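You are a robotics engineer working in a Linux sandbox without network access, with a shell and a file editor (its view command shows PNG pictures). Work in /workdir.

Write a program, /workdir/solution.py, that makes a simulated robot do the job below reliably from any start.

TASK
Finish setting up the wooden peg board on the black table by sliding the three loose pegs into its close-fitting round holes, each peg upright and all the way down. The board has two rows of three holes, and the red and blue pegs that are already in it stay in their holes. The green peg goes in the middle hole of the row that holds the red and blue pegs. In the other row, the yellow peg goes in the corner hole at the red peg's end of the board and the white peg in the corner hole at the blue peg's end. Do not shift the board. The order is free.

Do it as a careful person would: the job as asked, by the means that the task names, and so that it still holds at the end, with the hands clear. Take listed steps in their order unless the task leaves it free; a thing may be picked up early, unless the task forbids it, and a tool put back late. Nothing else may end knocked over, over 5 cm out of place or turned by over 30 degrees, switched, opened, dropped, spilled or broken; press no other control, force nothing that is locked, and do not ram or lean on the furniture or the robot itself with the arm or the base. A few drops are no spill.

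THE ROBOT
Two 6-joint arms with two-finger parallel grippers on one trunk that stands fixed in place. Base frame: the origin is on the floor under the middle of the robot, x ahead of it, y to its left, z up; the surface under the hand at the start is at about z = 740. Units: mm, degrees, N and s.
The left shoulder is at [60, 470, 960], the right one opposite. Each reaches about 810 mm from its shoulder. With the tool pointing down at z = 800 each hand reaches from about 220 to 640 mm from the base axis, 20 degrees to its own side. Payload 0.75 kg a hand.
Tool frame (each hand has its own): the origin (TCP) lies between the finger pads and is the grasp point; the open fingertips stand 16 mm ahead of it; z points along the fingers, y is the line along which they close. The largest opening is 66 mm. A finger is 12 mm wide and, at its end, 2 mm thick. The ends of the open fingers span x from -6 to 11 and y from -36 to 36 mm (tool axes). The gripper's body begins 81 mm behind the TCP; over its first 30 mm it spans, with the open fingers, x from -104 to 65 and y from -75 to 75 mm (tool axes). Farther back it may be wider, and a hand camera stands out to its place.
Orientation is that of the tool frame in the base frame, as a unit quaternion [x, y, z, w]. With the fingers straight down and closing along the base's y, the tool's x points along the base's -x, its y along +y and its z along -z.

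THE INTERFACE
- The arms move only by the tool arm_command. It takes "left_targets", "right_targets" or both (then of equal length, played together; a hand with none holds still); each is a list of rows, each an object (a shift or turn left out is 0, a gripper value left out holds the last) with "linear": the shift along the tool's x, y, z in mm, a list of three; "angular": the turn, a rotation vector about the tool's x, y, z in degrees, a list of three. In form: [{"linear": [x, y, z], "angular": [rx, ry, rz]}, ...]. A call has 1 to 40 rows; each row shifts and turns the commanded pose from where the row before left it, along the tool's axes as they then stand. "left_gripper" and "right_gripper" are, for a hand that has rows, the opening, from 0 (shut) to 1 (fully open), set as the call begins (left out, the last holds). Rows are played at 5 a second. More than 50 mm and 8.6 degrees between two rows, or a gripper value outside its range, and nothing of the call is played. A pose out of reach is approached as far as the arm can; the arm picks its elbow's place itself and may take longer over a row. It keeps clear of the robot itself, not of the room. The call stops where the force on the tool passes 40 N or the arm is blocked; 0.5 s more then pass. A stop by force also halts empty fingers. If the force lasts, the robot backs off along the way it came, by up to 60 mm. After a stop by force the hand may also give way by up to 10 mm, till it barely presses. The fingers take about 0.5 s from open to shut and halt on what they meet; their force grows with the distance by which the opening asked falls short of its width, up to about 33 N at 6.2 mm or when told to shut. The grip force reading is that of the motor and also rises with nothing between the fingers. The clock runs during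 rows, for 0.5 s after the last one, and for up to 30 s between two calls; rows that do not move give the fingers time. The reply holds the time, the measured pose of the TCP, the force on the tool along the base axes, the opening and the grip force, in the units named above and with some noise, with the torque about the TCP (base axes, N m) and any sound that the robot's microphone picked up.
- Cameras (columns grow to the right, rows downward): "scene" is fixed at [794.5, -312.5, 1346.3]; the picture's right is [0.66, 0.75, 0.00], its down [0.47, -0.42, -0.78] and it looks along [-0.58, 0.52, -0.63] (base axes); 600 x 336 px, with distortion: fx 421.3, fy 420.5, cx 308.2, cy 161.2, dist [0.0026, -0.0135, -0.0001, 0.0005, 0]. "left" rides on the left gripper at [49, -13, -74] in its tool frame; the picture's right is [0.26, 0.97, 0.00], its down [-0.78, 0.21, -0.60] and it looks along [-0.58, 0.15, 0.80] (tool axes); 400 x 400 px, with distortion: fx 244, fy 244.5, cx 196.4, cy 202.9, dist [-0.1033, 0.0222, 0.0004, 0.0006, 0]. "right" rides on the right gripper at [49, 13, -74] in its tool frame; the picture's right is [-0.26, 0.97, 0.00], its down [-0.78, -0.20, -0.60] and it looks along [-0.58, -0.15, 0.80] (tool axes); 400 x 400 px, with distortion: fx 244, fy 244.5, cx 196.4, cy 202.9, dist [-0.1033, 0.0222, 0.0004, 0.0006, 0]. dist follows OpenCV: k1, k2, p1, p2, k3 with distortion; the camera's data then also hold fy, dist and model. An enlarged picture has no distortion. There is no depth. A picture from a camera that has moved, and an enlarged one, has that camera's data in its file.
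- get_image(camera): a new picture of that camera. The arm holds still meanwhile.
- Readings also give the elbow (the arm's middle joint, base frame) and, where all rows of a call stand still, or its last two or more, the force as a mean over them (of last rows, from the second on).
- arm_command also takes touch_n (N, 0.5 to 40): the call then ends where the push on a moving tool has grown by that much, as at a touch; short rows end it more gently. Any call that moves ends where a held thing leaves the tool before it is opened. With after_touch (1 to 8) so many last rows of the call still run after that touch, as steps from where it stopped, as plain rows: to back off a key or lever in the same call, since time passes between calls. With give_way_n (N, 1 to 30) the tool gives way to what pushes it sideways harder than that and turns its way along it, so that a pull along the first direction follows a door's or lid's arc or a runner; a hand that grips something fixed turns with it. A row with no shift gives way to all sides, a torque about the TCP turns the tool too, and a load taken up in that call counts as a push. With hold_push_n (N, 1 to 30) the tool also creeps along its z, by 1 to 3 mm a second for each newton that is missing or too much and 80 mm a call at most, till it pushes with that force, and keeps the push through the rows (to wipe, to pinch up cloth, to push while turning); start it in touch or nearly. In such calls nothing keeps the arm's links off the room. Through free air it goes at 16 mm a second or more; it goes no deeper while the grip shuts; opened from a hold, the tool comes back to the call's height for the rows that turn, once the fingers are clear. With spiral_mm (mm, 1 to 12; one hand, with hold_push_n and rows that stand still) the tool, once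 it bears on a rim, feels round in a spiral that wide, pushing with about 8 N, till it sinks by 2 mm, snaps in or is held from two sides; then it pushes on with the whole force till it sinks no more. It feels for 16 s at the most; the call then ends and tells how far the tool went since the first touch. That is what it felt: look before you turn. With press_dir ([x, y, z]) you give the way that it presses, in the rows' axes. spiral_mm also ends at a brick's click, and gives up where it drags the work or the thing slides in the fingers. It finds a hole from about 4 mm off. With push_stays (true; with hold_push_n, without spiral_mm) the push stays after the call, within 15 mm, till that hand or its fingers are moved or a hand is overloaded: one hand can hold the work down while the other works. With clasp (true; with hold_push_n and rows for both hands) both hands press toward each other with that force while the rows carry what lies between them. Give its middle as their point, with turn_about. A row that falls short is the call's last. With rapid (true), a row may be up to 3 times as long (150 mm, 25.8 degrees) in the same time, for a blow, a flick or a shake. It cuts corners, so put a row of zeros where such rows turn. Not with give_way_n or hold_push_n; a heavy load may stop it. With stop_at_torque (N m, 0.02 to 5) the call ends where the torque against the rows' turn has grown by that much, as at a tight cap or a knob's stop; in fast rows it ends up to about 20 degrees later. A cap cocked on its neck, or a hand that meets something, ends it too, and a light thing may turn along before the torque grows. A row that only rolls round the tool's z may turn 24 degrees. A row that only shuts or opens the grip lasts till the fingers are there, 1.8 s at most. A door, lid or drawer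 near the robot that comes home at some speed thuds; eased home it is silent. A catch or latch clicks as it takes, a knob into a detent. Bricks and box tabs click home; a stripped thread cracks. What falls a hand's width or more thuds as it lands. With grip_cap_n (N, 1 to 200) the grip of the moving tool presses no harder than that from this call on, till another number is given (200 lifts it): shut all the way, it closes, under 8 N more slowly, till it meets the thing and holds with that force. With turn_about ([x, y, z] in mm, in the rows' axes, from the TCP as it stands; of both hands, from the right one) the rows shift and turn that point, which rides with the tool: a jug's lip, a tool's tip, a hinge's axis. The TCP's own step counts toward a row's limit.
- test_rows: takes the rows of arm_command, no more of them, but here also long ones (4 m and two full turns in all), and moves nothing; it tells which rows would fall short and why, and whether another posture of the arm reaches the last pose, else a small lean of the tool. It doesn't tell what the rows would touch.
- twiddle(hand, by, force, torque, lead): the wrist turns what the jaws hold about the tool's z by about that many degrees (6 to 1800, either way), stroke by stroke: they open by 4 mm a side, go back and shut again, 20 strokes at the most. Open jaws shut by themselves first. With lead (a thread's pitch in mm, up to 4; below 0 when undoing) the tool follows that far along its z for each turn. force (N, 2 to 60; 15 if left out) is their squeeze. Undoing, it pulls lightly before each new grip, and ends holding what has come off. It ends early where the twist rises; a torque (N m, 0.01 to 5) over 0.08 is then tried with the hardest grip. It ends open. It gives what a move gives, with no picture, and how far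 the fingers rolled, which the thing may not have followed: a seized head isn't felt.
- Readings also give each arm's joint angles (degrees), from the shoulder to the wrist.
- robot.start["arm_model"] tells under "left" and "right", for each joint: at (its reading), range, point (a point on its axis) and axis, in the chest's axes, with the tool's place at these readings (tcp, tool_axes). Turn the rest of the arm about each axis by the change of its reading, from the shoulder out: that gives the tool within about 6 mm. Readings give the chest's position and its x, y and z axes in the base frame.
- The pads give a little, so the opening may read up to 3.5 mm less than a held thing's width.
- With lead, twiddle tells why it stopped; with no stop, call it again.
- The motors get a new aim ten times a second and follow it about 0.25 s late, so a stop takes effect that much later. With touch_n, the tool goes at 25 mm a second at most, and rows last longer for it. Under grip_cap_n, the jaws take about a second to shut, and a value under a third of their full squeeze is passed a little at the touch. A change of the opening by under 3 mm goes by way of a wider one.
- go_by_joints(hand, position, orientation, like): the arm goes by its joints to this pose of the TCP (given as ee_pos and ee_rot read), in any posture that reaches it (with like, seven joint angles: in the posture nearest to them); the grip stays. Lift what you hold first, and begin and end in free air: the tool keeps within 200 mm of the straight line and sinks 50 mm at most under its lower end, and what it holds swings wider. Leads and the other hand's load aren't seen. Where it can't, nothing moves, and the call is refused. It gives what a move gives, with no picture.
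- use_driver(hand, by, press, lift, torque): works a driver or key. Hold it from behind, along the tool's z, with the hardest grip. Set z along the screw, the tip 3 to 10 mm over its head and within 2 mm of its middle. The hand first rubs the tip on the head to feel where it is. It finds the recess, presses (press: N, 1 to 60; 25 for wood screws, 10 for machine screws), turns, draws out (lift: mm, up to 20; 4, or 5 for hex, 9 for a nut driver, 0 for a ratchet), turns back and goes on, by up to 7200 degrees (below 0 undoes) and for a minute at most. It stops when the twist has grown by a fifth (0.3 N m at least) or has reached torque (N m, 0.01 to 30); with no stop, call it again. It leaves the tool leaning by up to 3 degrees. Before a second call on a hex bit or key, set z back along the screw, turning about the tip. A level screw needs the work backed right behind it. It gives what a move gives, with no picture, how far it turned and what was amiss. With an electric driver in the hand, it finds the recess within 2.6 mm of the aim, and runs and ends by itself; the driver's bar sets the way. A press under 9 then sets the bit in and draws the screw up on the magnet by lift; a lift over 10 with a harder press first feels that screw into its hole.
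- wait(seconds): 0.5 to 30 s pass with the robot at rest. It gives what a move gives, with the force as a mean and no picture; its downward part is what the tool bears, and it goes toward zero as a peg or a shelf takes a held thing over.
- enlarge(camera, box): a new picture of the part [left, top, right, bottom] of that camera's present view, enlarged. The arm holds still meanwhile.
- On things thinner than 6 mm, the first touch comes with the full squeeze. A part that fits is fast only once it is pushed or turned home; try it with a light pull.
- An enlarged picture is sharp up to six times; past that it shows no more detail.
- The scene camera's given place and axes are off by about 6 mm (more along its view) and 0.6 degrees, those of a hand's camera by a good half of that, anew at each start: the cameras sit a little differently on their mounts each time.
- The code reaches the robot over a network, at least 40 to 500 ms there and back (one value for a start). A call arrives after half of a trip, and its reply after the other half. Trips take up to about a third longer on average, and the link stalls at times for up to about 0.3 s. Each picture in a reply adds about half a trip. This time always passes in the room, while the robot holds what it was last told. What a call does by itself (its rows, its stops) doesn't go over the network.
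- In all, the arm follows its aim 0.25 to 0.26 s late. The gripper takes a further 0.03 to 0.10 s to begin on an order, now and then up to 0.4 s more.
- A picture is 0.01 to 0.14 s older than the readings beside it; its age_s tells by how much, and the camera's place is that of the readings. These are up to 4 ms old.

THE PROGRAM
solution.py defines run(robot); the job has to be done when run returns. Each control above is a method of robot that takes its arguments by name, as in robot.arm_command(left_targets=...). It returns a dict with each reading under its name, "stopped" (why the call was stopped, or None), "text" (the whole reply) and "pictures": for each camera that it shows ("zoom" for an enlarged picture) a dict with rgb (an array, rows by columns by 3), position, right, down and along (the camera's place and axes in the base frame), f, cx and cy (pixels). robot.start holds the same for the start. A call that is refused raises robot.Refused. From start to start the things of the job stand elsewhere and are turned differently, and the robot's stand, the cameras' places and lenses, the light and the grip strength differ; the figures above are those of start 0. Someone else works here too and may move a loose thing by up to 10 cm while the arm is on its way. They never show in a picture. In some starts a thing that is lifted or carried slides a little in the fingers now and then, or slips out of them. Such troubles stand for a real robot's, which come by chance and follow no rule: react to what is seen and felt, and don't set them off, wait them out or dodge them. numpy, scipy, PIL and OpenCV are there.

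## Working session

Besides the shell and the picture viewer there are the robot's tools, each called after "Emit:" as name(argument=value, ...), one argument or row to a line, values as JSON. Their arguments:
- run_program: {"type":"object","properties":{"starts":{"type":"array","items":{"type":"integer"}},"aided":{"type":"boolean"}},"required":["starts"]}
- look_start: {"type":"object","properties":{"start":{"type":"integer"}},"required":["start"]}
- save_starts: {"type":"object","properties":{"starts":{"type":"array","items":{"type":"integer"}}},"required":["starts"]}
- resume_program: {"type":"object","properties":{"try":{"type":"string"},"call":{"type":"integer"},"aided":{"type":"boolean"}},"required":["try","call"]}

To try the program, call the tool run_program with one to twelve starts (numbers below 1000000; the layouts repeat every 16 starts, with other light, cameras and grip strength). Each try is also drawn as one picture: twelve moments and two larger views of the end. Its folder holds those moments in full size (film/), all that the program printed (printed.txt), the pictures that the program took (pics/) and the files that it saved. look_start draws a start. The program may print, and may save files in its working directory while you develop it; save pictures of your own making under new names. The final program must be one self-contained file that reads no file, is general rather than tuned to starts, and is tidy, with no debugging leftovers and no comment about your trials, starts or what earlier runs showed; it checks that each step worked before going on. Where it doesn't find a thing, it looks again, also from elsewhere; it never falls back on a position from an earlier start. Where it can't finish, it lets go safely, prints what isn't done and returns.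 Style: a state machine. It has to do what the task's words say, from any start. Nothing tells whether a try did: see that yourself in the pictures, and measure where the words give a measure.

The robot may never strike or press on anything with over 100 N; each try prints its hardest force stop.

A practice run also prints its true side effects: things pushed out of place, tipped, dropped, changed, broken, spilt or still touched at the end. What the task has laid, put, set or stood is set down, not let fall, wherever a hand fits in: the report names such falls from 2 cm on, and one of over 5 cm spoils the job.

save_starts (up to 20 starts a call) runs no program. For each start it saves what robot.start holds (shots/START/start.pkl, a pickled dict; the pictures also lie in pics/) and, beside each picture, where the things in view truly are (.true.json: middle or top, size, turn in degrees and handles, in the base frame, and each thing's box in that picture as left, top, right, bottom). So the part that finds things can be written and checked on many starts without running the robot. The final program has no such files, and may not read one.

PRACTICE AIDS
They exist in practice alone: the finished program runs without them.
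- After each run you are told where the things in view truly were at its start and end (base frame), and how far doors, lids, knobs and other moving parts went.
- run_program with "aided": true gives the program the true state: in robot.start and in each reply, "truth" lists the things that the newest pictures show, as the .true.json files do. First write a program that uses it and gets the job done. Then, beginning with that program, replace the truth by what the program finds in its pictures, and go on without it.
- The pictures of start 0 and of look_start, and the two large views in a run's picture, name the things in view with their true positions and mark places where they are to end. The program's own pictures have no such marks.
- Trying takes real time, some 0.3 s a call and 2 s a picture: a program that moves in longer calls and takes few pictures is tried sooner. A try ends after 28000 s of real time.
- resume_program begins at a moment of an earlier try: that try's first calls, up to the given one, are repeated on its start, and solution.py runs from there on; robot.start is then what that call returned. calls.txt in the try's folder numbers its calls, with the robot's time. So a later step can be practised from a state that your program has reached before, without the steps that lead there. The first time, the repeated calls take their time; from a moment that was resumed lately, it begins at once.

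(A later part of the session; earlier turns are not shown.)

```bash
cd /workdir; cut -c1-175 runs/009_start1/trace.txt | sed -n 8,150p
```

```text
[16]       ~ travel want [   3.8 -326.8  -64.5] err [ 0.8  2.5 -5.3] [-1.2 -0.1  0. ] lead [-0.06, -1.1, 0.11, 0.79, -0.37, -0.26] F5
[16]     fit_board v11 [338.9 110.9 764.5] n[-2.9 -0.7] yaw -1.9 ag 1.00
[16]     find_board v14 [326.  106.9 766. ]
[16] choose green left tcp [311.6 127.5 936.7] w 66.4 grip [ 9.1 -0.  48.4] 10.0
[16]     loose {'green': ([421.0, 24.0, 770.0], 'up'), 'white': ([292.0, -41.0, 770.0], 'up'), 'yellow': ([348.0, 235.0, 770.0], 'up')} []
[16] approach green left tcp [311.6 127.5 936.7] w 66.4 grip [ 9.1 -0.  48.4] 10.0
[23]       ~ travel want [127.6  25.9 -34.5] err [-0.1  1.4 -9.7] [-1.3 -0.  -0.1] lead [-0.12, -1.51, 0.41, 0.76, -0.24, -0.39] F19
[23]     fit_peg v20 green [418.3  20.5 743. ] d[-2.3 -3.6  3. ] ax[-0.4  0.6] ag 0.94
[26]       ~ travel want [ 12.3  -5.3 -51.3] err [-2.   1.8 -7.4] [-1.  -0.4  0.1] lead [-0.02, -1.16, 0.29, 0.62, -0.34, -0.4] F2
[26]     fit_peg v25 green [418.   20.  742.1] d[-0.  -0.8 -1. ] ax[-0.3  0.4] ag 0.93
[29]       ~ travel want [ 11.   -2.2 -42.8] err [-3.2  3.1 -8. ] [-1.3 -0.2  0.4] lead [0.0, -1.13, 0.11, 0.83, -0.48, -0.1] F3
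[29]     fit_peg v30 green [417.8  20.1 741.8] d[-0.1 -0.1 -0.3] ax[-0.2  0.5] ag 0.80
[29]     fit_peg v30 green [417.7  20.1 741.8] d[-1.5  1.1  1.8] ax[-0.2  0.5] ag 0.82
[29]     fit_peg v30 green [456.4 -13.7 751.9] d[-5.7  9.6  2.4] ax[-43.4  37.3] ag 0.20
[29]     fit_peg v30 green [458.8  -8.4 753.6] d[-9.   7.3  4.1] ax[-47.   32.8] ag 0.41
[29]     fit_peg v30 green [452.3 -22.5 757. ] d[-2.2  6.   7.5] ax[-36.2  44.4] ag 0.34
[29] grasp green left tcp [418.6  24.2 783.3] w 41.9 grip [ 9.1 -0.  48.4] 10.0
[32]       ~ travel want [ 3.1 -3.2  7.7] err [-1.8  1.8 -6.4] [-0.9 -0.2  0.4] lead [-0.02, -0.97, 0.0, 0.79, 0.07, -0.1] F7
[34]       ~ travel want [ 1.8 -1.8  6.4] err [-1.8  2.7 -2.3] [-1.   0.   0.3] lead [0.0, -0.69, 0.1, 0.79, -0.45, -0.2] F7
[37]       ~ trim want [ 1.8 -2.7  2.3] err [-0.2  2.6 -1.5] [-0.7  0.1  0. ] lead [0.0, -0.44, 0.1, 0.85, -0.5, -0.2] F10
[40]       ~ trim want [ 0.2 -2.6  1.5] err [ 0.3  1.2 -1.5] [-0.3 -0.1 -0.3] lead [0.0, -0.44, 0.1, 0.86, -0.28, -0.2] F2
[41] lift green left tcp [419.1  20.3 789.5] w 17.4 grip [ 9.  -0.1 46.9] 9.7
[44]       ~ slide want [ 0.   0.  42.2] err [-0.6  0.6 -4.4]  lead [0.0, -0.99, 0.1, 0.83, -0.15, -0.1] F17
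[44]     fit_peg v48 green [417.7  21.3 779.4] d[-0.6 -0.4 -0.2] ax[0.  1.1] ag 0.79
[44]     find_board v48 None
[44] decide green left tcp [418.9  21.4 827.3] w 17.4 grip [ 9.1 -0.8 47.1] 9.4
[44] carry green left tcp [418.9  21.4 827.3] w 17.4 grip [ 9.1 -0.8 47.1] 9.4
[48]       ~ travel want [-68.6  19.    4.6] err [ 0.6  1.7 -1.3] [-0.2  0.4 -0.1] lead [0.03, -0.64, 0.05, 1.03, -0.09, -0.27] F5
[48]     fit_peg v54 green [391.3  87.2 782.9] d[-0.3  0.1  0.3] ax[-0.   0.2] ag 0.81
[48]     fit_board v54 [329.8 110.5 767.6] n[0.1 0.1] yaw -2.7 ag 1.00
[51]       ~ travel want [-41.1 -14.2   2.5] err [ 1.4  1.7 -0.7] [ 0.2  0.4 -0.4] lead [0.06, -0.54, -0.11, 0.98, 0.14, -0.68] F8
[51]     fit_peg v60 green [355.8 109.3 783.7] d[-0.  -0.1  0.1] ax[-0.5  0.3] ag 0.81
[51]     fit_board v60 [328.6 108.8 766.4] n[-0.1  0.3] yaw -2.9 ag 0.99
[51] align green left tcp [356.5 108.6 830.5] w 17.4 grip [ 9.3 -1.  46.6] 9.4
[54]       ~ travel want [ -0.8  -3.8 -10. ] err [-0.8 -0.2 -4.4] [-0.3 -0.3 -0.3] lead [-0.12, -0.97, -0.1, 0.81, 0.13, -0.6] F12
[55]       ~ travel want [0.8 0.2 4.4] err [1.5 1.4 1.6] [ 0.2  0.4 -0.6] lead [0.1, -0.36, 0.0, 1.12, -0.05, -0.8] F1
[58]       ~ trim want [-1.5 -1.4 -1.6] err [0.9 1.4 1.5] [ 0.2  0.3 -1.1] lead [0.0, -0.41, -0.1, 1.11, -0.06, -0.61] F4
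[61]       ~ trim want [-0.9 -1.4 -1.5] err [0.9 1.1 1.4] [ 0.2  0.2 -1.6] lead [0.0, -0.51, 0.0, 1.18, 0.09, -0.61] F1
[64]       ~ trim want [-0.9 -1.1 -1.4] err [ 0.7 -0.5  1. ] [ 0.6 -0.1 -2. ] lead [0.0, -0.51, 0.0, 0.84, 0.11, -0.41] F8
[66]       ~ trim want [-0.7  0.5 -1. ] err [-1.   1.2  0.6] [ 0.1 -0.1 -2.4] lead [0.0, -0.51, 0.0, 1.16, -0.23, -0.71] F3
[69]       ~ trim want [ 1.  -1.2 -0.6] err [-0.6 -0.2  0.8] [ 0.4 -0.4 -2.8] lead [0.0, -0.51, 0.0, 0.96, -0.26, -0.41] F1
[72]       ~ trim want [ 0.6  0.2 -0.8] err [ 0.  -0.1  1. ] [ 0.5 -0.3 -3. ] lead [0.0, -0.51, 0.0, 0.91, -0.21, -0.41] F3
[72]     fit_peg v80 green [352.5 107.1 773.7] d[ 0.4 -0.  -0.4] ax[0.2 0.2] ag 0.84
[72]     fit_board v80 [328.5 108.7 766. ] n[-0.   0.2] yaw -3.0 ag 1.00
[72] insert green left tcp [353.6 107.1 821.5] w 17.4 grip [ 9.  -0.8 47.1] 9.6
[72]     foot-mouth [0.3 0.4 7.6] tilt [ 0.2 -0.1]
[75]       ~ slide want [  0.    0.  -14.6] err [-1.   0.2 -2.6]  lead [0.1, -0.8, -0.1, 0.89, 0.01, -0.21] F6
[75]     fit_peg v86 green [353.2 107.5 756.7] d[ 0.9 -0.8  0.4] ax[-0.9  0.8] ag 0.63
[75]     fit_board v86 [328.4 109.2 766. ] n[-0.   0.1] yaw -3.0 ag 1.00
[78]       ~ slide want [  0.    0.  -10.7] err [0.7 0.3 0. ]  lead [0.1, -0.5, 0.0, 0.91, 0.02, -0.41] F7
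[78]     fit_peg v92 green [353.3 108.8 745.2] d[-0.4  1.3 -0.7] ax[ 0.4 -0.9] ag 0.45
[78]     fit_board v92 [328.8 109.5 765.9] n[0.1 0. ] yaw -3.0 ag 1.00
[78] release green left tcp [354.2 107.3 793.7] w 17.4 grip [ 7.8 -0.6 46.9] 7.6
[78]     foot-mouth [  1.1  -0.2 -19.9] tilt [-0.9  0.6]
[83]       ~ travel want [ 0.   0.  86.2] err [ 0.5 -0.  -0.7] [ 0.1 -0.   0. ] lead [0.0, -0.58, -0.1, 0.92, 0.03, -0.31] F4
[83] inspect green left tcp [354.6 106.7 879.3] w 31.5 grip [ 7.8 -0.6 46.9] 7.6
[85]       ~ travel want [-41.6 -17.3  60.3] err [-0.5 -2.1  1.2] [ 0.4  0.3 -0. ] lead [-0.31, -0.14, -0.29, 0.96, 0.19, -0.51] F7
[85]     fit_board v101 [331.1 110.8 764.9] n[-0.2 -0.9] yaw -1.9 ag 1.00
[85]     fit_peg v101 green [354.8 107.  744.9] d[ 0.2 -0.3 -1.1] ax[0.2 0.5] ag 0.82
[85]     find_board v105 [330.8 108.9 766. ]
[85] choose green left tcp [313.  127.2 941.7] w 31.5 grip [ 7.8 -0.6 46.9] 7.6
[85]     loose {'white': ([292.0, -42.0, 770.0], 'up'), 'yellow': ([349.0, 236.0, 770.0], 'up')} ['green']
[85] approach white left tcp [313.  127.2 941.7] w 31.5 grip [ 9.1 -0.  48.4] 10.0
[92]       ~ travel want [ 104.5 -112.7  -39.3] err [-2.7 -0.4 -8.3] [-0.9 -0.2  0.5] lead [-0.14, -1.16, -0.5, 1.11, -0.05, -0.1] F2
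[92]     fit_peg v111 white [285.6 -45.1 740.5] d[-6.2 -2.9  0.5] ax[-0.2  0. ] ag 0.92
[95]       ~ travel want [ 13.8  -6.8 -55.2] err [-1.4  0.5 -9.2] [-0.8 -0.3 -0.4] lead [-0.01, -1.45, 0.0, 1.02, -0.04, -0.43] F6
[95]     fit_peg v116 white [284.7 -45.3 741.4] d[-0.8 -0.2  1. ] ax[-0.2  0.7] ag 0.93
[98]       ~ travel want [  9.6  -1.8 -39.1] err [-3.   2.  -9.2] [-0.9 -0.2 -0. ] lead [0.14, -1.4, -0.23, 1.18, 0.13, -0.41] F10
[98]     fit_peg v121 white [284.5 -45.7 740.8] d[-0.1 -0.8 -0.6] ax[-0.2  1. ] ag 0.97
[98] grasp white left tcp [285.4 -41.9 781.5] w 41.4 grip [ 9.1 -0.  48.4] 10.0
[100]       ~ travel want [ 3.3 -2.3  8.6] err [-2.   1.5 -4.4] [-0.3 -0.1 -0.2] lead [0.07, -0.88, -0.2, 1.14, -0.12, -0.31] F12
[102]       ~ travel want [ 2.  -1.5  4.4] err [-0.6  1.5 -1.8] [-0.4 -0.2 -0.3] lead [0.0, -0.51, -0.37, 1.4, 0.27, -0.41] F6
[105]       ~ trim want [ 0.6 -1.5  1.8] err [-0.6  0.4 -2.7] [ 0.  -0.4 -0.6] lead [0.1, -0.51, -0.2, 1.08, 0.04, -0.21] F2
[106] lift white left tcp [284.7 -45.  787.3] w 17.5 grip [ 8.   0.2 45.8] 9.9
[109]       ~ slide want [ 0.   0.  43.3] err [-2.1 -0.2 -6. ]  lead [0.0, -0.99, -0.1, 0.93, 0.07, -0.21] F7
[109]     fit_peg v133 white [283.5 -43.9 777.9] d[ 0.4 -0.   0. ] ax[-1.1  0.5] ag 0.94
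[109]     find_board v133 None
[109] decide white left tcp [283.7 -43.  824.6] w 17.5 grip [ 7.8  0.6 45.8] 9.4
[109] carry white left tcp [283.7 -43.  824.6] w 17.5 grip [ 7.8  0.6 45.8] 9.4
[113]       ~ travel want [-73.8  51.5   6. ] err [-2.  -0.1 -2.2] [-0.2 -0.1 -0.5] lead [0.02, -0.56, -0.43, 1.19, 0.03, -0.88] F7
[113]     fit_peg v139 white [300.5  46.  782.1] d[-0.1 -0.1  0.2] ax[-0.2  0.3] ag 0.81
[113]     fit_board v139 [331.5 105.7 765.6] n[0.1 0.1] yaw -2.5 ag 1.00
[116]       ~ travel want [-8.3 10.1  1.7] err [-1.6  1.  -1.9] [-0.2 -0.1 -0.3] lead [0.01, -0.66, -0.2, 1.16, -0.06, -0.48] F6
[116]     fit_peg v145 white [304.9  60.5 782.1] d[-0.2  0.   0.1] ax[ 0.3 -0.2] ag 0.79
[116]     fit_board v145 [331.1 106.2 766.1] n[0.2 0.3] yaw -2.5 ag 1.00
[116] align white left tcp [306.3  60.5 828. ] w 17.5 grip [ 7.8  0.4 45.5] 9.0
[118]       ~ travel want [ 1.  -1.1 -8.8] err [-2.7  0.1 -6.2] [-0.4 -0.4 -0.4] lead [0.0, -1.12, -0.11, 1.01, 0.05, -0.61] F9
[120]       ~ travel want [ 2.7 -0.1  6.2] err [0.1 0.3 0.4] [ 0.2  0.  -0.7] lead [0.0, -0.61, 0.0, 1.1, -0.05, -0.51] F3
[120]     fit_peg v153 white [305.1  59.5 773.3] d[-0.1  0.1  0.1] ax[0.1 0.2] ag 0.83
[120]     fit_board v153 [331.2 106.8 766. ] n[0.2 0.1] yaw -2.7 ag 1.00
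[120] insert white left tcp [306.2  59.6 819.4] w 17.5 grip [ 7.9  0.3 45.4] 9.0
[120]     foot-mouth [ 0.4 -0.2  7.3] tilt [-0.1  0.1]
[123]       ~ slide want [  0.    0.  -14.3] err [-1.6  0.5 -4.9]  lead [0.1, -1.05, -0.1, 1.19, 0.05, -0.41] F4
[123]     fit_peg v159 white [304.8  61.1 753.7] d[-0.2 -0.  -0.2] ax[ 1. -1.] ag 0.87
[123]     fit_board v159 [331.6 107.8 764.9] n[-0.3 -0.9] yaw -2.8 ag 1.00
[126]       ~ slide want [ 0.   0.  -9.9] err [-0.1  0.   3. ]  lead [-0.1, -0.21, 0.0, 1.31, -0.29, -0.61] F6
[126]     fit_peg v165 white [303.2  61.2 748.3] d[-1.4  0.7 -0.5] ax[ 3.8 -1.7] ag 0.83
[126]     fit_board v165 [331.5 107.6 766. ] n[-0.  0.] yaw -2.8 ag 1.00
[128]       ~ slide want [ 0.   0.  -2.4] err [0.8 0.1 2.4]  lead [-0.1, -0.26, -0.1, 1.18, -0.16, -0.51] F8
[128]     fit_peg v171 white [303.5  60.6 748.1] d[-0.1  0.1 -0.1] ax[ 3.9 -1.9] ag 0.88
[128]     fit_board v171 [331.6 107.2 766.3] n[0.  0.1] yaw -2.8 ag 1.00
[128] lift white left tcp [306.4  60.1 794.9] w 17.5 grip [ 9.7 -0.5 46. ] 13.0
[132]       ~ slide want [ 0.   0.  36.1] err [-0.9  0.4 -1.4]  lead [0.0, -0.75, 0.0, 1.13, -0.08, -0.51] F7
[132]     fit_peg v177 white [304.4  61.  782.5] d[ 0.9 -0.5 -0.1] ax[ 2.5 -0.9] ag 0.77
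[132]     fit_board v177 [331.4 106.4 766.9] n[0.1 0.4] yaw -2.9 ag 1.00
[132] decide white left tcp [306.   61.5 828.3] w 17.5 grip [ 8.8 -0.1 46.2] 12.0
[132] carry white left tcp [306.   61.5 828.3] w 17.5 grip [ 8.8 -0.1 46.2] 12.0
[134]       ~ travel want [ 1.8 -0.5  2.8] err [-0.9  0.9 -1.6] [ 0.  -0.  -0.4] lead [0.14, -0.54, -0.32, 1.13, 0.06, -0.64] F1
[134]     fit_peg v183 white [304.8  61.8 782.3] d[ 0.1 -0.  -0.1] ax[ 0.1 -0.3] ag 0.83
[134]     fit_board v183 [330.9 107.4 766.3] n[0.  0.1] yaw -3.2 ag 1.00
[134] align white left tcp [304.9  62.2 829.2] w 17.5 grip [ 8.8 -0.  46.4] 12.1
[137]       ~ travel want [-0.2 -1.4 -9. ] err [-3.8  0.2 -5.7] [-0.6 -0.4 -0.1] lead [-0.11, -1.06, -0.26, 1.13, 0.03, -0.61] F4
[139]       ~ travel want [ 3.8 -0.2  5.7] err [0.5 0.2 0.5] [ 0.4  0.2 -0.2] lead [0.1, -0.51, 0.0, 1.02, 0.03, -0.51] F2
[142]       ~ trim want [-0.5 -0.2 -0.5] err [-0.7  0.8  0.4] [ 0.1 -0.1 -0.5] lead [0.0, -0.57, 0.0, 1.09, -0.24, -0.51] F4
[144]       ~ trim want [ 0.7 -0.8 -0.4] err [-0.4  0.8  0.4] [ 0.3 -0.1 -0.8] lead [0.0, -0.57, 0.0, 1.3, -0.2, -0.61] F3
[147]       ~ trim want [ 0.4 -0.8 -0.4] err [1.1 0.5 0.4] [ 0.8  0.  -1.5] lead [0.0, -0.57, -0.1, 1.5, 0.14, -1.21] F3
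[150]       ~ trim want [-1.1 -0.5 -0.4] err [ 0.2 -0.2 -0.1] [ 0.8 -0.3 -2. ] lead [0.0, -0.57, 0.0, 1.31, 0.13, -0.61] F9
[150]     fit_peg v199 white [303.6  59.8 772.9] d[-0.1 -0.  -0. ] ax[0.4 0.8] ag 0.84
[150]     fit_board v199 [330.7 106.7 766. ] n[0.  0.1] yaw -3.4 ag 1.00
[150] insert white left tcp [303.6  62.1 819.9] w 17.5 grip [ 8.8 -0.1 46.4] 12.1
[150]     foot-mouth [0.1 0.3 6.7] tilt [0.4 0.7]
[153]       ~ slide want [  0.    0.  -13.7] err [-2.   0.2 -4. ]  lead [0.0, -1.07, -0.1, 1.28, 0.08, -0.91] F4
[153]     fit_peg v205 white [301.7  62.7 755. ] d[-0.8  1.1  0.3] ax[ 2.1 -1.9] ag 0.92
[153]     fit_board v205 [329.8 109.2 765.5] n[-0.1  0. ] yaw -3.5 ag 1.00
[156]       ~ slide want [ 0.   0.  -9.9] err [-0.5  0.1  0.4]  lead [0.0, -0.47, 0.0, 1.4, -0.1, -0.91] F4
[156]     fit_peg v211 white [301.9  62.7 746.4] d[ 0.2 -0.3 -0.1] ax[ 2.2 -2. ] ag 0.89
[156]     fit_board v211 [329.8 109.8 766. ] n[-0.1 -0. ] yaw -3.6 ag 0.96
[156] release white left tcp [303.1  63.6 793.3] w 17.5 grip [ 9.8 -0.3 46. ] 14.3
[156]     foot-mouth [ -0.6   0.3 -19.6] tilt [ 2.4 -2. ]
[161]       ~ travel want [ 0.   0.  86.6] err [-1.  -1.1 -1.2] [-0.1 -0.3 -0.2] lead [-0.1, -0.6, -0.19, 1.09, -0.07, -0.51] F3
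[161] inspect white left tcp [301.5  64.  878.8] w 31.7 grip [ 9.8 -0.3 46. ] 14.3
[163]       ~ travel want [-48.   45.2  60.8] err [-1.6 -2.7  0.1] [ 0.2 -0.3 -0. ] lead [-0.14, -0.3, -0.3, 0.84, 0.01, -0.39] F6
[163]     fit_board v220 [330.6 112.2 765.3] n[-0.1 -0.2] yaw -3.2 ag 1.00
[163]     fit_peg v220 green [354.9 109.5 744.8] d[ 0.7 -0.7 -1.2] ax[-0.   0.5] ag 0.82
[163]     fit_peg v220 white [302.5  64.8 746. ] d[-1.  -0.2 -0. ] ax[0.4 0.3] ag 0.73
[163]     find_board v225 [329.6 113.2 766. ]
[163] choose white left tcp [312.7 128.4 940.4] w 31.7 grip [ 9.8 -0.3 46. ] 14.3
[163]     loose {'yellow': ([350.0, 235.0, 770.0], 'up')} ['green', 'white']
[163] approach yellow left tcp [312.7 128.4 940.4] w 31.7 grip [ 9.1 -0.  48.4] 10.0
[169]       ~ travel want [-82.4  89.4 -38.4] err [ 0.9 -1.5  4.3] [ 0.7  0.4 -0.7] lead [-0.25, 0.16, -0.14, 1.12, 0.15, -0.91] F4
[169]     fit_peg v231 yellow [349.6 238.7 745. ] d[-0.8  3.6  5. ] ax[-0.5  0.8] ag 0.94
[172]       ~ travel want [  7.4   3.9 -63.2] err [-1.7 -0.8 -3. ] [-0.1 -0.4 -0.6] lead [-0.04, -0.83, -0.24, 1.15, 0.17, -1.01] F6
[172]     fit_peg v236 yellow [348.  237.7 743.8] d[-1.3 -1.4 -1.2] ax[-0.3  1.2] ag 0.94
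```

```bash
cd /workdir; cut -c1-165 runs/009_start1/trace.txt | sed -n 165,260p | grep -v "decide\|carry y"
```

```text
[187] align yellow left tcp [301.7 164.5 828.3] w 17.5 grip [ 9.5  1.7 47.9] 10.1
[189]       ~ travel want [ 3.5 -1.6 -6.5] err [-1.2  2.4 -3.6] [-0.4 -0.3 -0.3] lead [0.15, -1.09, 0.07, 1.44, 0.0, -0.66] F8
[191]       ~ travel want [ 1.2 -2.4  3.6] err [ 1.1 -0.7  3.1] [ 0.2  0.1 -0.4] lead [-0.05, -0.16, 0.0, 1.19, -0.03, -0.81] F1
[194]       ~ trim want [-1.1  0.7 -3.1] err [0.9 0.5 3. ] [ 0.2  0.3 -0.6] lead [0.1, -0.62, 0.0, 1.18, 0.18, -0.58] F4
[196]       ~ trim want [-0.9 -0.5 -3. ] err [0.6 0.5 3. ] [ 0.2  0.1 -1.1] lead [0.0, -0.62, -0.1, 1.38, 0.3, -0.98] F9
[199]       ~ trim want [-0.6 -0.5 -3. ] err [ 0.3 -0.2  2.9] [ 0.3 -0.1 -1.7] lead [0.0, -0.62, 0.0, 1.24, 0.31, -0.88] F3
[199]     fit_peg v270 yellow [301.2 161.8 775.8] d[-0.1 -0.7 -0.3] ax[0.6 0.9] ag 0.56
[199]     fit_board v270 [321.7 113.2 766. ] n[ 0. -0.] yaw -5.0 ag 0.00
[199]     fit_board v270 [323.2 115.7 771. ] n[ 0. -0.] yaw -7.0 ag 0.00
[199] lift yellow left tcp [303.1 162.3 824.7] w 17.5 grip [ 9.1  1.2 48.3] 9.7
[202]       ~ slide want [0.  0.  8.4] err [-0.2  0.   1.8]  lead [0.0, -0.35, 0.0, 1.4, 0.02, -0.98] F2
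[202]     fit_peg v277 yellow [301.2 161.7 786.1] d[-0.5 -0.   0.2] ax[1.  1.4] ag 0.68
[202]     fit_board v277 [326.2 111.6 766.8] n[-0.  0.] yaw -4.8 ag 1.00
[202] align yellow left tcp [302.9 162.8 834.1] w 17.5 grip [ 9.4  0.7 48.1] 10.0
[205]       ~ travel want [  3.8   3.5 -12.2] err [-2.3  0.4 -3.3] [-0.4 -0.4 -0.7] lead [0.12, -1.08, 0.02, 1.11, -0.06, -0.83] F6
[208]       ~ trim want [ 2.3 -0.4  3.3] err [-1.1  0.5 -3. ] [-0.1 -0.4 -1.1] lead [0.1, -0.62, 0.0, 1.18, -0.12, -0.76] F7
[210]       ~ trim want [ 1.1 -0.5  3. ] err [-0.2  1.5 -2.8] [ 0.2 -0.3 -1.6] lead [0.1, -0.62, 0.0, 1.43, 0.13, -0.86] F2
[213]       ~ trim want [ 0.2 -1.5  2.8] err [ 1.   0.3 -2.4] [ 0.7 -0.6 -2.3] lead [0.1, -0.52, 0.0, 1.19, 0.35, -0.66] F9
[216]       ~ trim want [-1.  -0.3  2.4] err [-0.3  0.  -2.6] [ 0.5 -0.9 -2.6] lead [0.1, -0.62, 0.0, 1.08, 0.14, -0.66] F3
[216]     fit_peg v291 yellow [305.6 161.  770.4] d[-0.5 -0.3  0. ] ax[1.1 0.8] ag 0.76
[216]     fit_board v291 [326.2 111.7 766. ] n[ 0. -0.] yaw -4.8 ag 0.00
[216]     fit_board v291 [322.2 114.2 771. ] n[ 0. -0.] yaw -4.8 ag 0.00
[216] lift yellow left tcp [307.6 161.7 819.3] w 17.5 grip [ 9.4  0.2 48.1] 10.0
[219]       ~ slide want [ 0.   0.  13.6] err [0.5 0.5 2.8]  lead [0.0, -0.26, 0.0, 1.29, -0.0, -0.86] F1
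[219]     fit_peg v298 yellow [307.1 160.2 786.6] d[ 1.2 -0.6 -0.1] ax[-0.3  2.1] ag 0.56
[219]     fit_board v298 [326.2 111.6 766.4] n[-0. -0.] yaw -4.7 ag 1.00
[219] align yellow left tcp [307.9 162.1 835.4] w 17.5 grip [ 8.2  0.7 48.4] 8.9
[222]       ~ travel want [ -1.3  -0.7 -13.3] err [-3.6  1.8 -5.1] [-0.8 -0.4 -0.5] lead [0.06, -1.26, -0.12, 1.62, 0.1, -1.15] F6
[223]       ~ travel want [ 3.6 -1.8  5.1] err [1.1 0.3 2.6] [0.5 0.2 0. ] lead [0.0, -0.21, 0.0, 1.29, 0.08, -0.88] F4
[226]       ~ trim want [-1.1 -0.3 -2.6] err [-0.6  0.2  2.6] [ 0.1 -0.1 -0.4] lead [0.0, -0.68, 0.0, 1.21, 0.04, -0.96] F3
[229]       ~ trim want [ 0.6 -0.2 -2.6] err [-0.4  0.1  2.7] [ 0.3 -0.1 -0.7] lead [0.1, -0.68, -0.1, 1.25, -0.02, -0.76] F3
[229]     fit_peg v310 yellow [304.2 161.7 775.6] d[-1.4  0.5 -0.1] ax[ 1.6 -0.4] ag 0.71
[229]     fit_board v310 [326.  111.3 766.1] n[-0. -0.] yaw -4.7 ag 0.72
[232]       ~ trim want [ 1.7  0.4 -2.5] err [0.2 0.4 2.8] [-0.1 -1.3 -0.1] lead [0.0, -0.68, 0.0, 1.15, 0.17, -0.86] F2
[235]       ~ trim want [-0.2 -0.4 -2.8] err [ 0.2 -0.5  2.8] [ 0.2 -1.5 -0.3] lead [0.1, -0.68, 0.0, 1.07, 0.25, -0.56] F5
[238]       ~ trim want [-0.3  0.5 -2.8] err [0.2 0.6 2.9] [ 0.1 -1.5 -0.2] lead [0.1, -0.68, 0.0, 1.04, 0.13, -0.66] F5
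[241]       ~ trim want [-0.2 -0.6 -2.9] err [-0.8  0.6  3. ] [-0.  -1.8 -0.5] lead [0.1, -0.68, 0.0, 0.93, -0.1, -0.56] F4
[244]       ~ trim want [ 0.8 -0.6 -3. ] err [-0.2  1.4  3.2] [ 0.1 -1.6 -0.7] lead [0.0, -0.58, 0.1, 1.46, -0.03, -0.86] F5
[247]       ~ trim want [ 0.2 -1.4 -3.2] err [0.1 0.8 3.5] [ 0.3 -1.8 -1. ] lead [0.1, -0.68, 0.0, 1.44, -0.14, -0.76] F2
[248]       ~ travel want [-0.1 -0.8 -3.5] err [-0.5  0.9  0.1] [ 0.  -0.2 -0.2] lead [0.21, -0.68, 0.04, 1.04, -0.17, -0.47] F4
[251]       ~ trim want [ 0.5 -0.9 -0.1] err [0.4 0.2 0.2] [ 0.3 -0.3 -0.7] lead [0.0, -0.68, 0.1, 1.34, -0.07, -0.76] F1
[251]     fit_peg v330 yellow [306.  160.5 773.1] d[ 0.  -0.1 -0.2] ax[0.5 0.3] ag 0.79
[251]     fit_board v330 [325.7 110.9 766.4] n[-0. -0.] yaw -4.8 ag 0.93
[251] insert yellow left tcp [307.3 160.8 821.9] w 17.5 grip [ 9.5 -0.  48.5] 10.5
[251]     foot-mouth [0.7 0.1 6.6] tilt [0.5 0.4]
[254]       ~ slide want [  0.    0.  -13.6] err [-1.5  0.4 -3.1]  lead [0.0, -1.25, 0.0, 1.35, -0.06, -0.76] F7
[254]     fit_peg v336 yellow [305.9 161.8 755.1] d[ 0.2 -0.2 -0.5] ax[ 1.1 -0.7] ag 0.89
[254]     fit_board v336 [325.7 110.9 766. ] n[ 0. -0.] yaw -4.8 ag 0.00
[254]     fit_board v336 [325.7 115.4 763. ] n[ 0. -0.] yaw -6.8 ag 0.00
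[257]       ~ slide want [ 0.   0.  -9.4] err [0.7 0.3 0. ]  lead [0.2, -0.7, 0.1, 1.08, 0.07, -0.36] F4
[257]     fit_peg v343 yellow [305.7 162.  746. ] d[-0.7  0.9  0.2] ax[ 2.1 -1.7] ag 0.76
[257]     fit_board v343 [325.7 110.9 766. ] n[ 0. -0.] yaw -4.8 ag 0.00
[257]     fit_board v343 [324.7 115.4 763. ] n[ 0. -0.] yaw -4.8 ag 0.00
[257] release yellow left tcp [307.9 161.2 795.8] w 17.5 grip [10.4  0.1 48.6] 12.1
[257]     foot-mouth [  0.3   1.9 -19.8] tilt [ 2.1 -1.7]
[262]       ~ travel want [ 0.  0. 84.] err [0.8 0.1 0.3] [ 0.2  0.1 -0.1] lead [0.0, -0.76, 0.13, 1.31, 0.07, -0.76] F1
[262] inspect yellow left tcp [309.  160.4 880.3] w 31.6 grip [10.4  0.1 48.6] 12.1
[264]       ~ travel want [ 25.8 -17.1  59.3] err [-0.5 -3.1 -6.1] [-0.4 -0.7  0.2] lead [-0.18, -1.44, -0.16, 0.86, 0.06, -0.43] F5
[264]     fit_board v353 [332.9 115.7 765.5] n[-0.9 -1.2] yaw -3.8 ag 1.00
[264]     fit_peg v353 green [354.4 110.5 745.8] d[ 0.1 -0.2 -0.2] ax[0.1 0.6] ag 0.78
[264]     fit_peg v353 white [302.1  66.4 746. ] d[-1.1  0.4 -0. ] ax[0.4 0.3] ag 0.67
[264]     fit_peg v353 yellow [310.6 162.2 744.8] d[ 1.   0.5 -1.2] ax[-0.5  0.1] ag 0.34
[264]     find_board v359 [330.9 111.7 766. ]
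[264] choose yellow left tcp [309.1 128.  934.1] w 31.6 grip [10.4  0.1 48.6] 12.1
[264]     loose {'yellow': ([303.0, 154.0, 796.0], 'up')} ['green', 'white']
[264] approach yellow left tcp [309.1 128.  934.1] w 31.6 grip [ 9.1 -0.  48.4] 10.0
[270]       ~ travel want [-44.1   8.   -6. ] err [ 0.8 -1.8  2.6] [ 0.7 -0.   0.2] lead [-0.2, -0.35, -0.06, 0.93, 0.22, -0.47] F5
[270]     fit_peg v365 yellow [305.9 162.1 771.5] d[3.  8.4 5.5] ax[ 0.5 -1.5] ag 0.47
[270]     fit_peg v365 yellow [306.3 161.5 769.4] d[ 1.3 -1.8  3.4] ax[ 1.4 -0.9] ag 0.44
[270]     fit_peg v365 yellow [330.7 144.9 784.6] d[-6.  10.9  9.1] ax[-47.2  32.5] ag 0.32
[270]     fit_peg v365 yellow [330.2 136.1 774.1] d[ 0.3  7.1 -1.4] ax[-31.6  47.8] ag 0.12
[270]     fit_peg v365 yellow [335.4 151.2 780.2] d[-6.5 10.5  4.7] ax[-53.7  19.9] ag 0.30
[270] survey yellow left tcp [289.4 166.8 931.1] w 41.4 grip [ 9.1 -0.  48.4] 10.0
[275]       ~ travel want [-202.3  204.    68.9] err [ 3.4 -3.5 -1.8] [ 1.1 -0.4  0.4] lead [-0.22, -0.79, -0.24, 0.07, 0.07, -0.18] F7
[275]     find_board v374 [328.7 110.3 766. ]
[275] choose yellow left tcp [329.3 446.4 998.2] w 41.4 grip [ 9.1 -0.  48.4] 10.0
[275]     loose {'yellow': ([303.0, 155.0, 796.0], 'up')} ['green', 'white']
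[275] inspect yellow left tcp [329.3 446.4 998.2] w 41.4 grip [ 9.1 -0.  48.4] 10.0
[280]       ~ travel want [  13.2 -317.5  -58.5] err [-1.9 -2.4 -5.3] [-0.3 -0.5  0.3] lead [-0.18, -1.51, 0.2, 1.01, -0.08, -0.43] F13
[280]     fit_board v379 [330.4 111.8 766. ] n[-0.1  0.1] yaw -3.8 ag 0.72
[280]     fit_peg v379 green [353.4 110.7 747.8] d[-0.7  0.2  1.7] ax[0.2 0.7] ag 0.81
[280]     fit_peg v379 white [302.   66.3 746.1] d[-1.1  0.4  0. ] ax[0.5 0.2] ag 0.72
[280]     fit_peg v379 yellow [310.8 161.6 744.8] d[ 1.3 -0.  -1.2] ax[-0.7  0.3] ag 0.49
[280] choose yellow left tcp [312.7 126.7 934.4] w 41.4 grip [ 9.1 -0.  48.4] 10.0
[280]     loose {} ['green', 'white', 'yellow']
[280] finish yellow left tcp [312.7 126.7 934.4] w 41.4 grip [ 9.1 -0.  48.4] 10.0
[286]       ~ travel want [-251.1  206.3   65.6] err [ 3.2 -3.6  4.6] [1.3 1.  0.2] lead [-0.14, 0.57, -0.25, 0.1, 0.32, -0.31] F4
```

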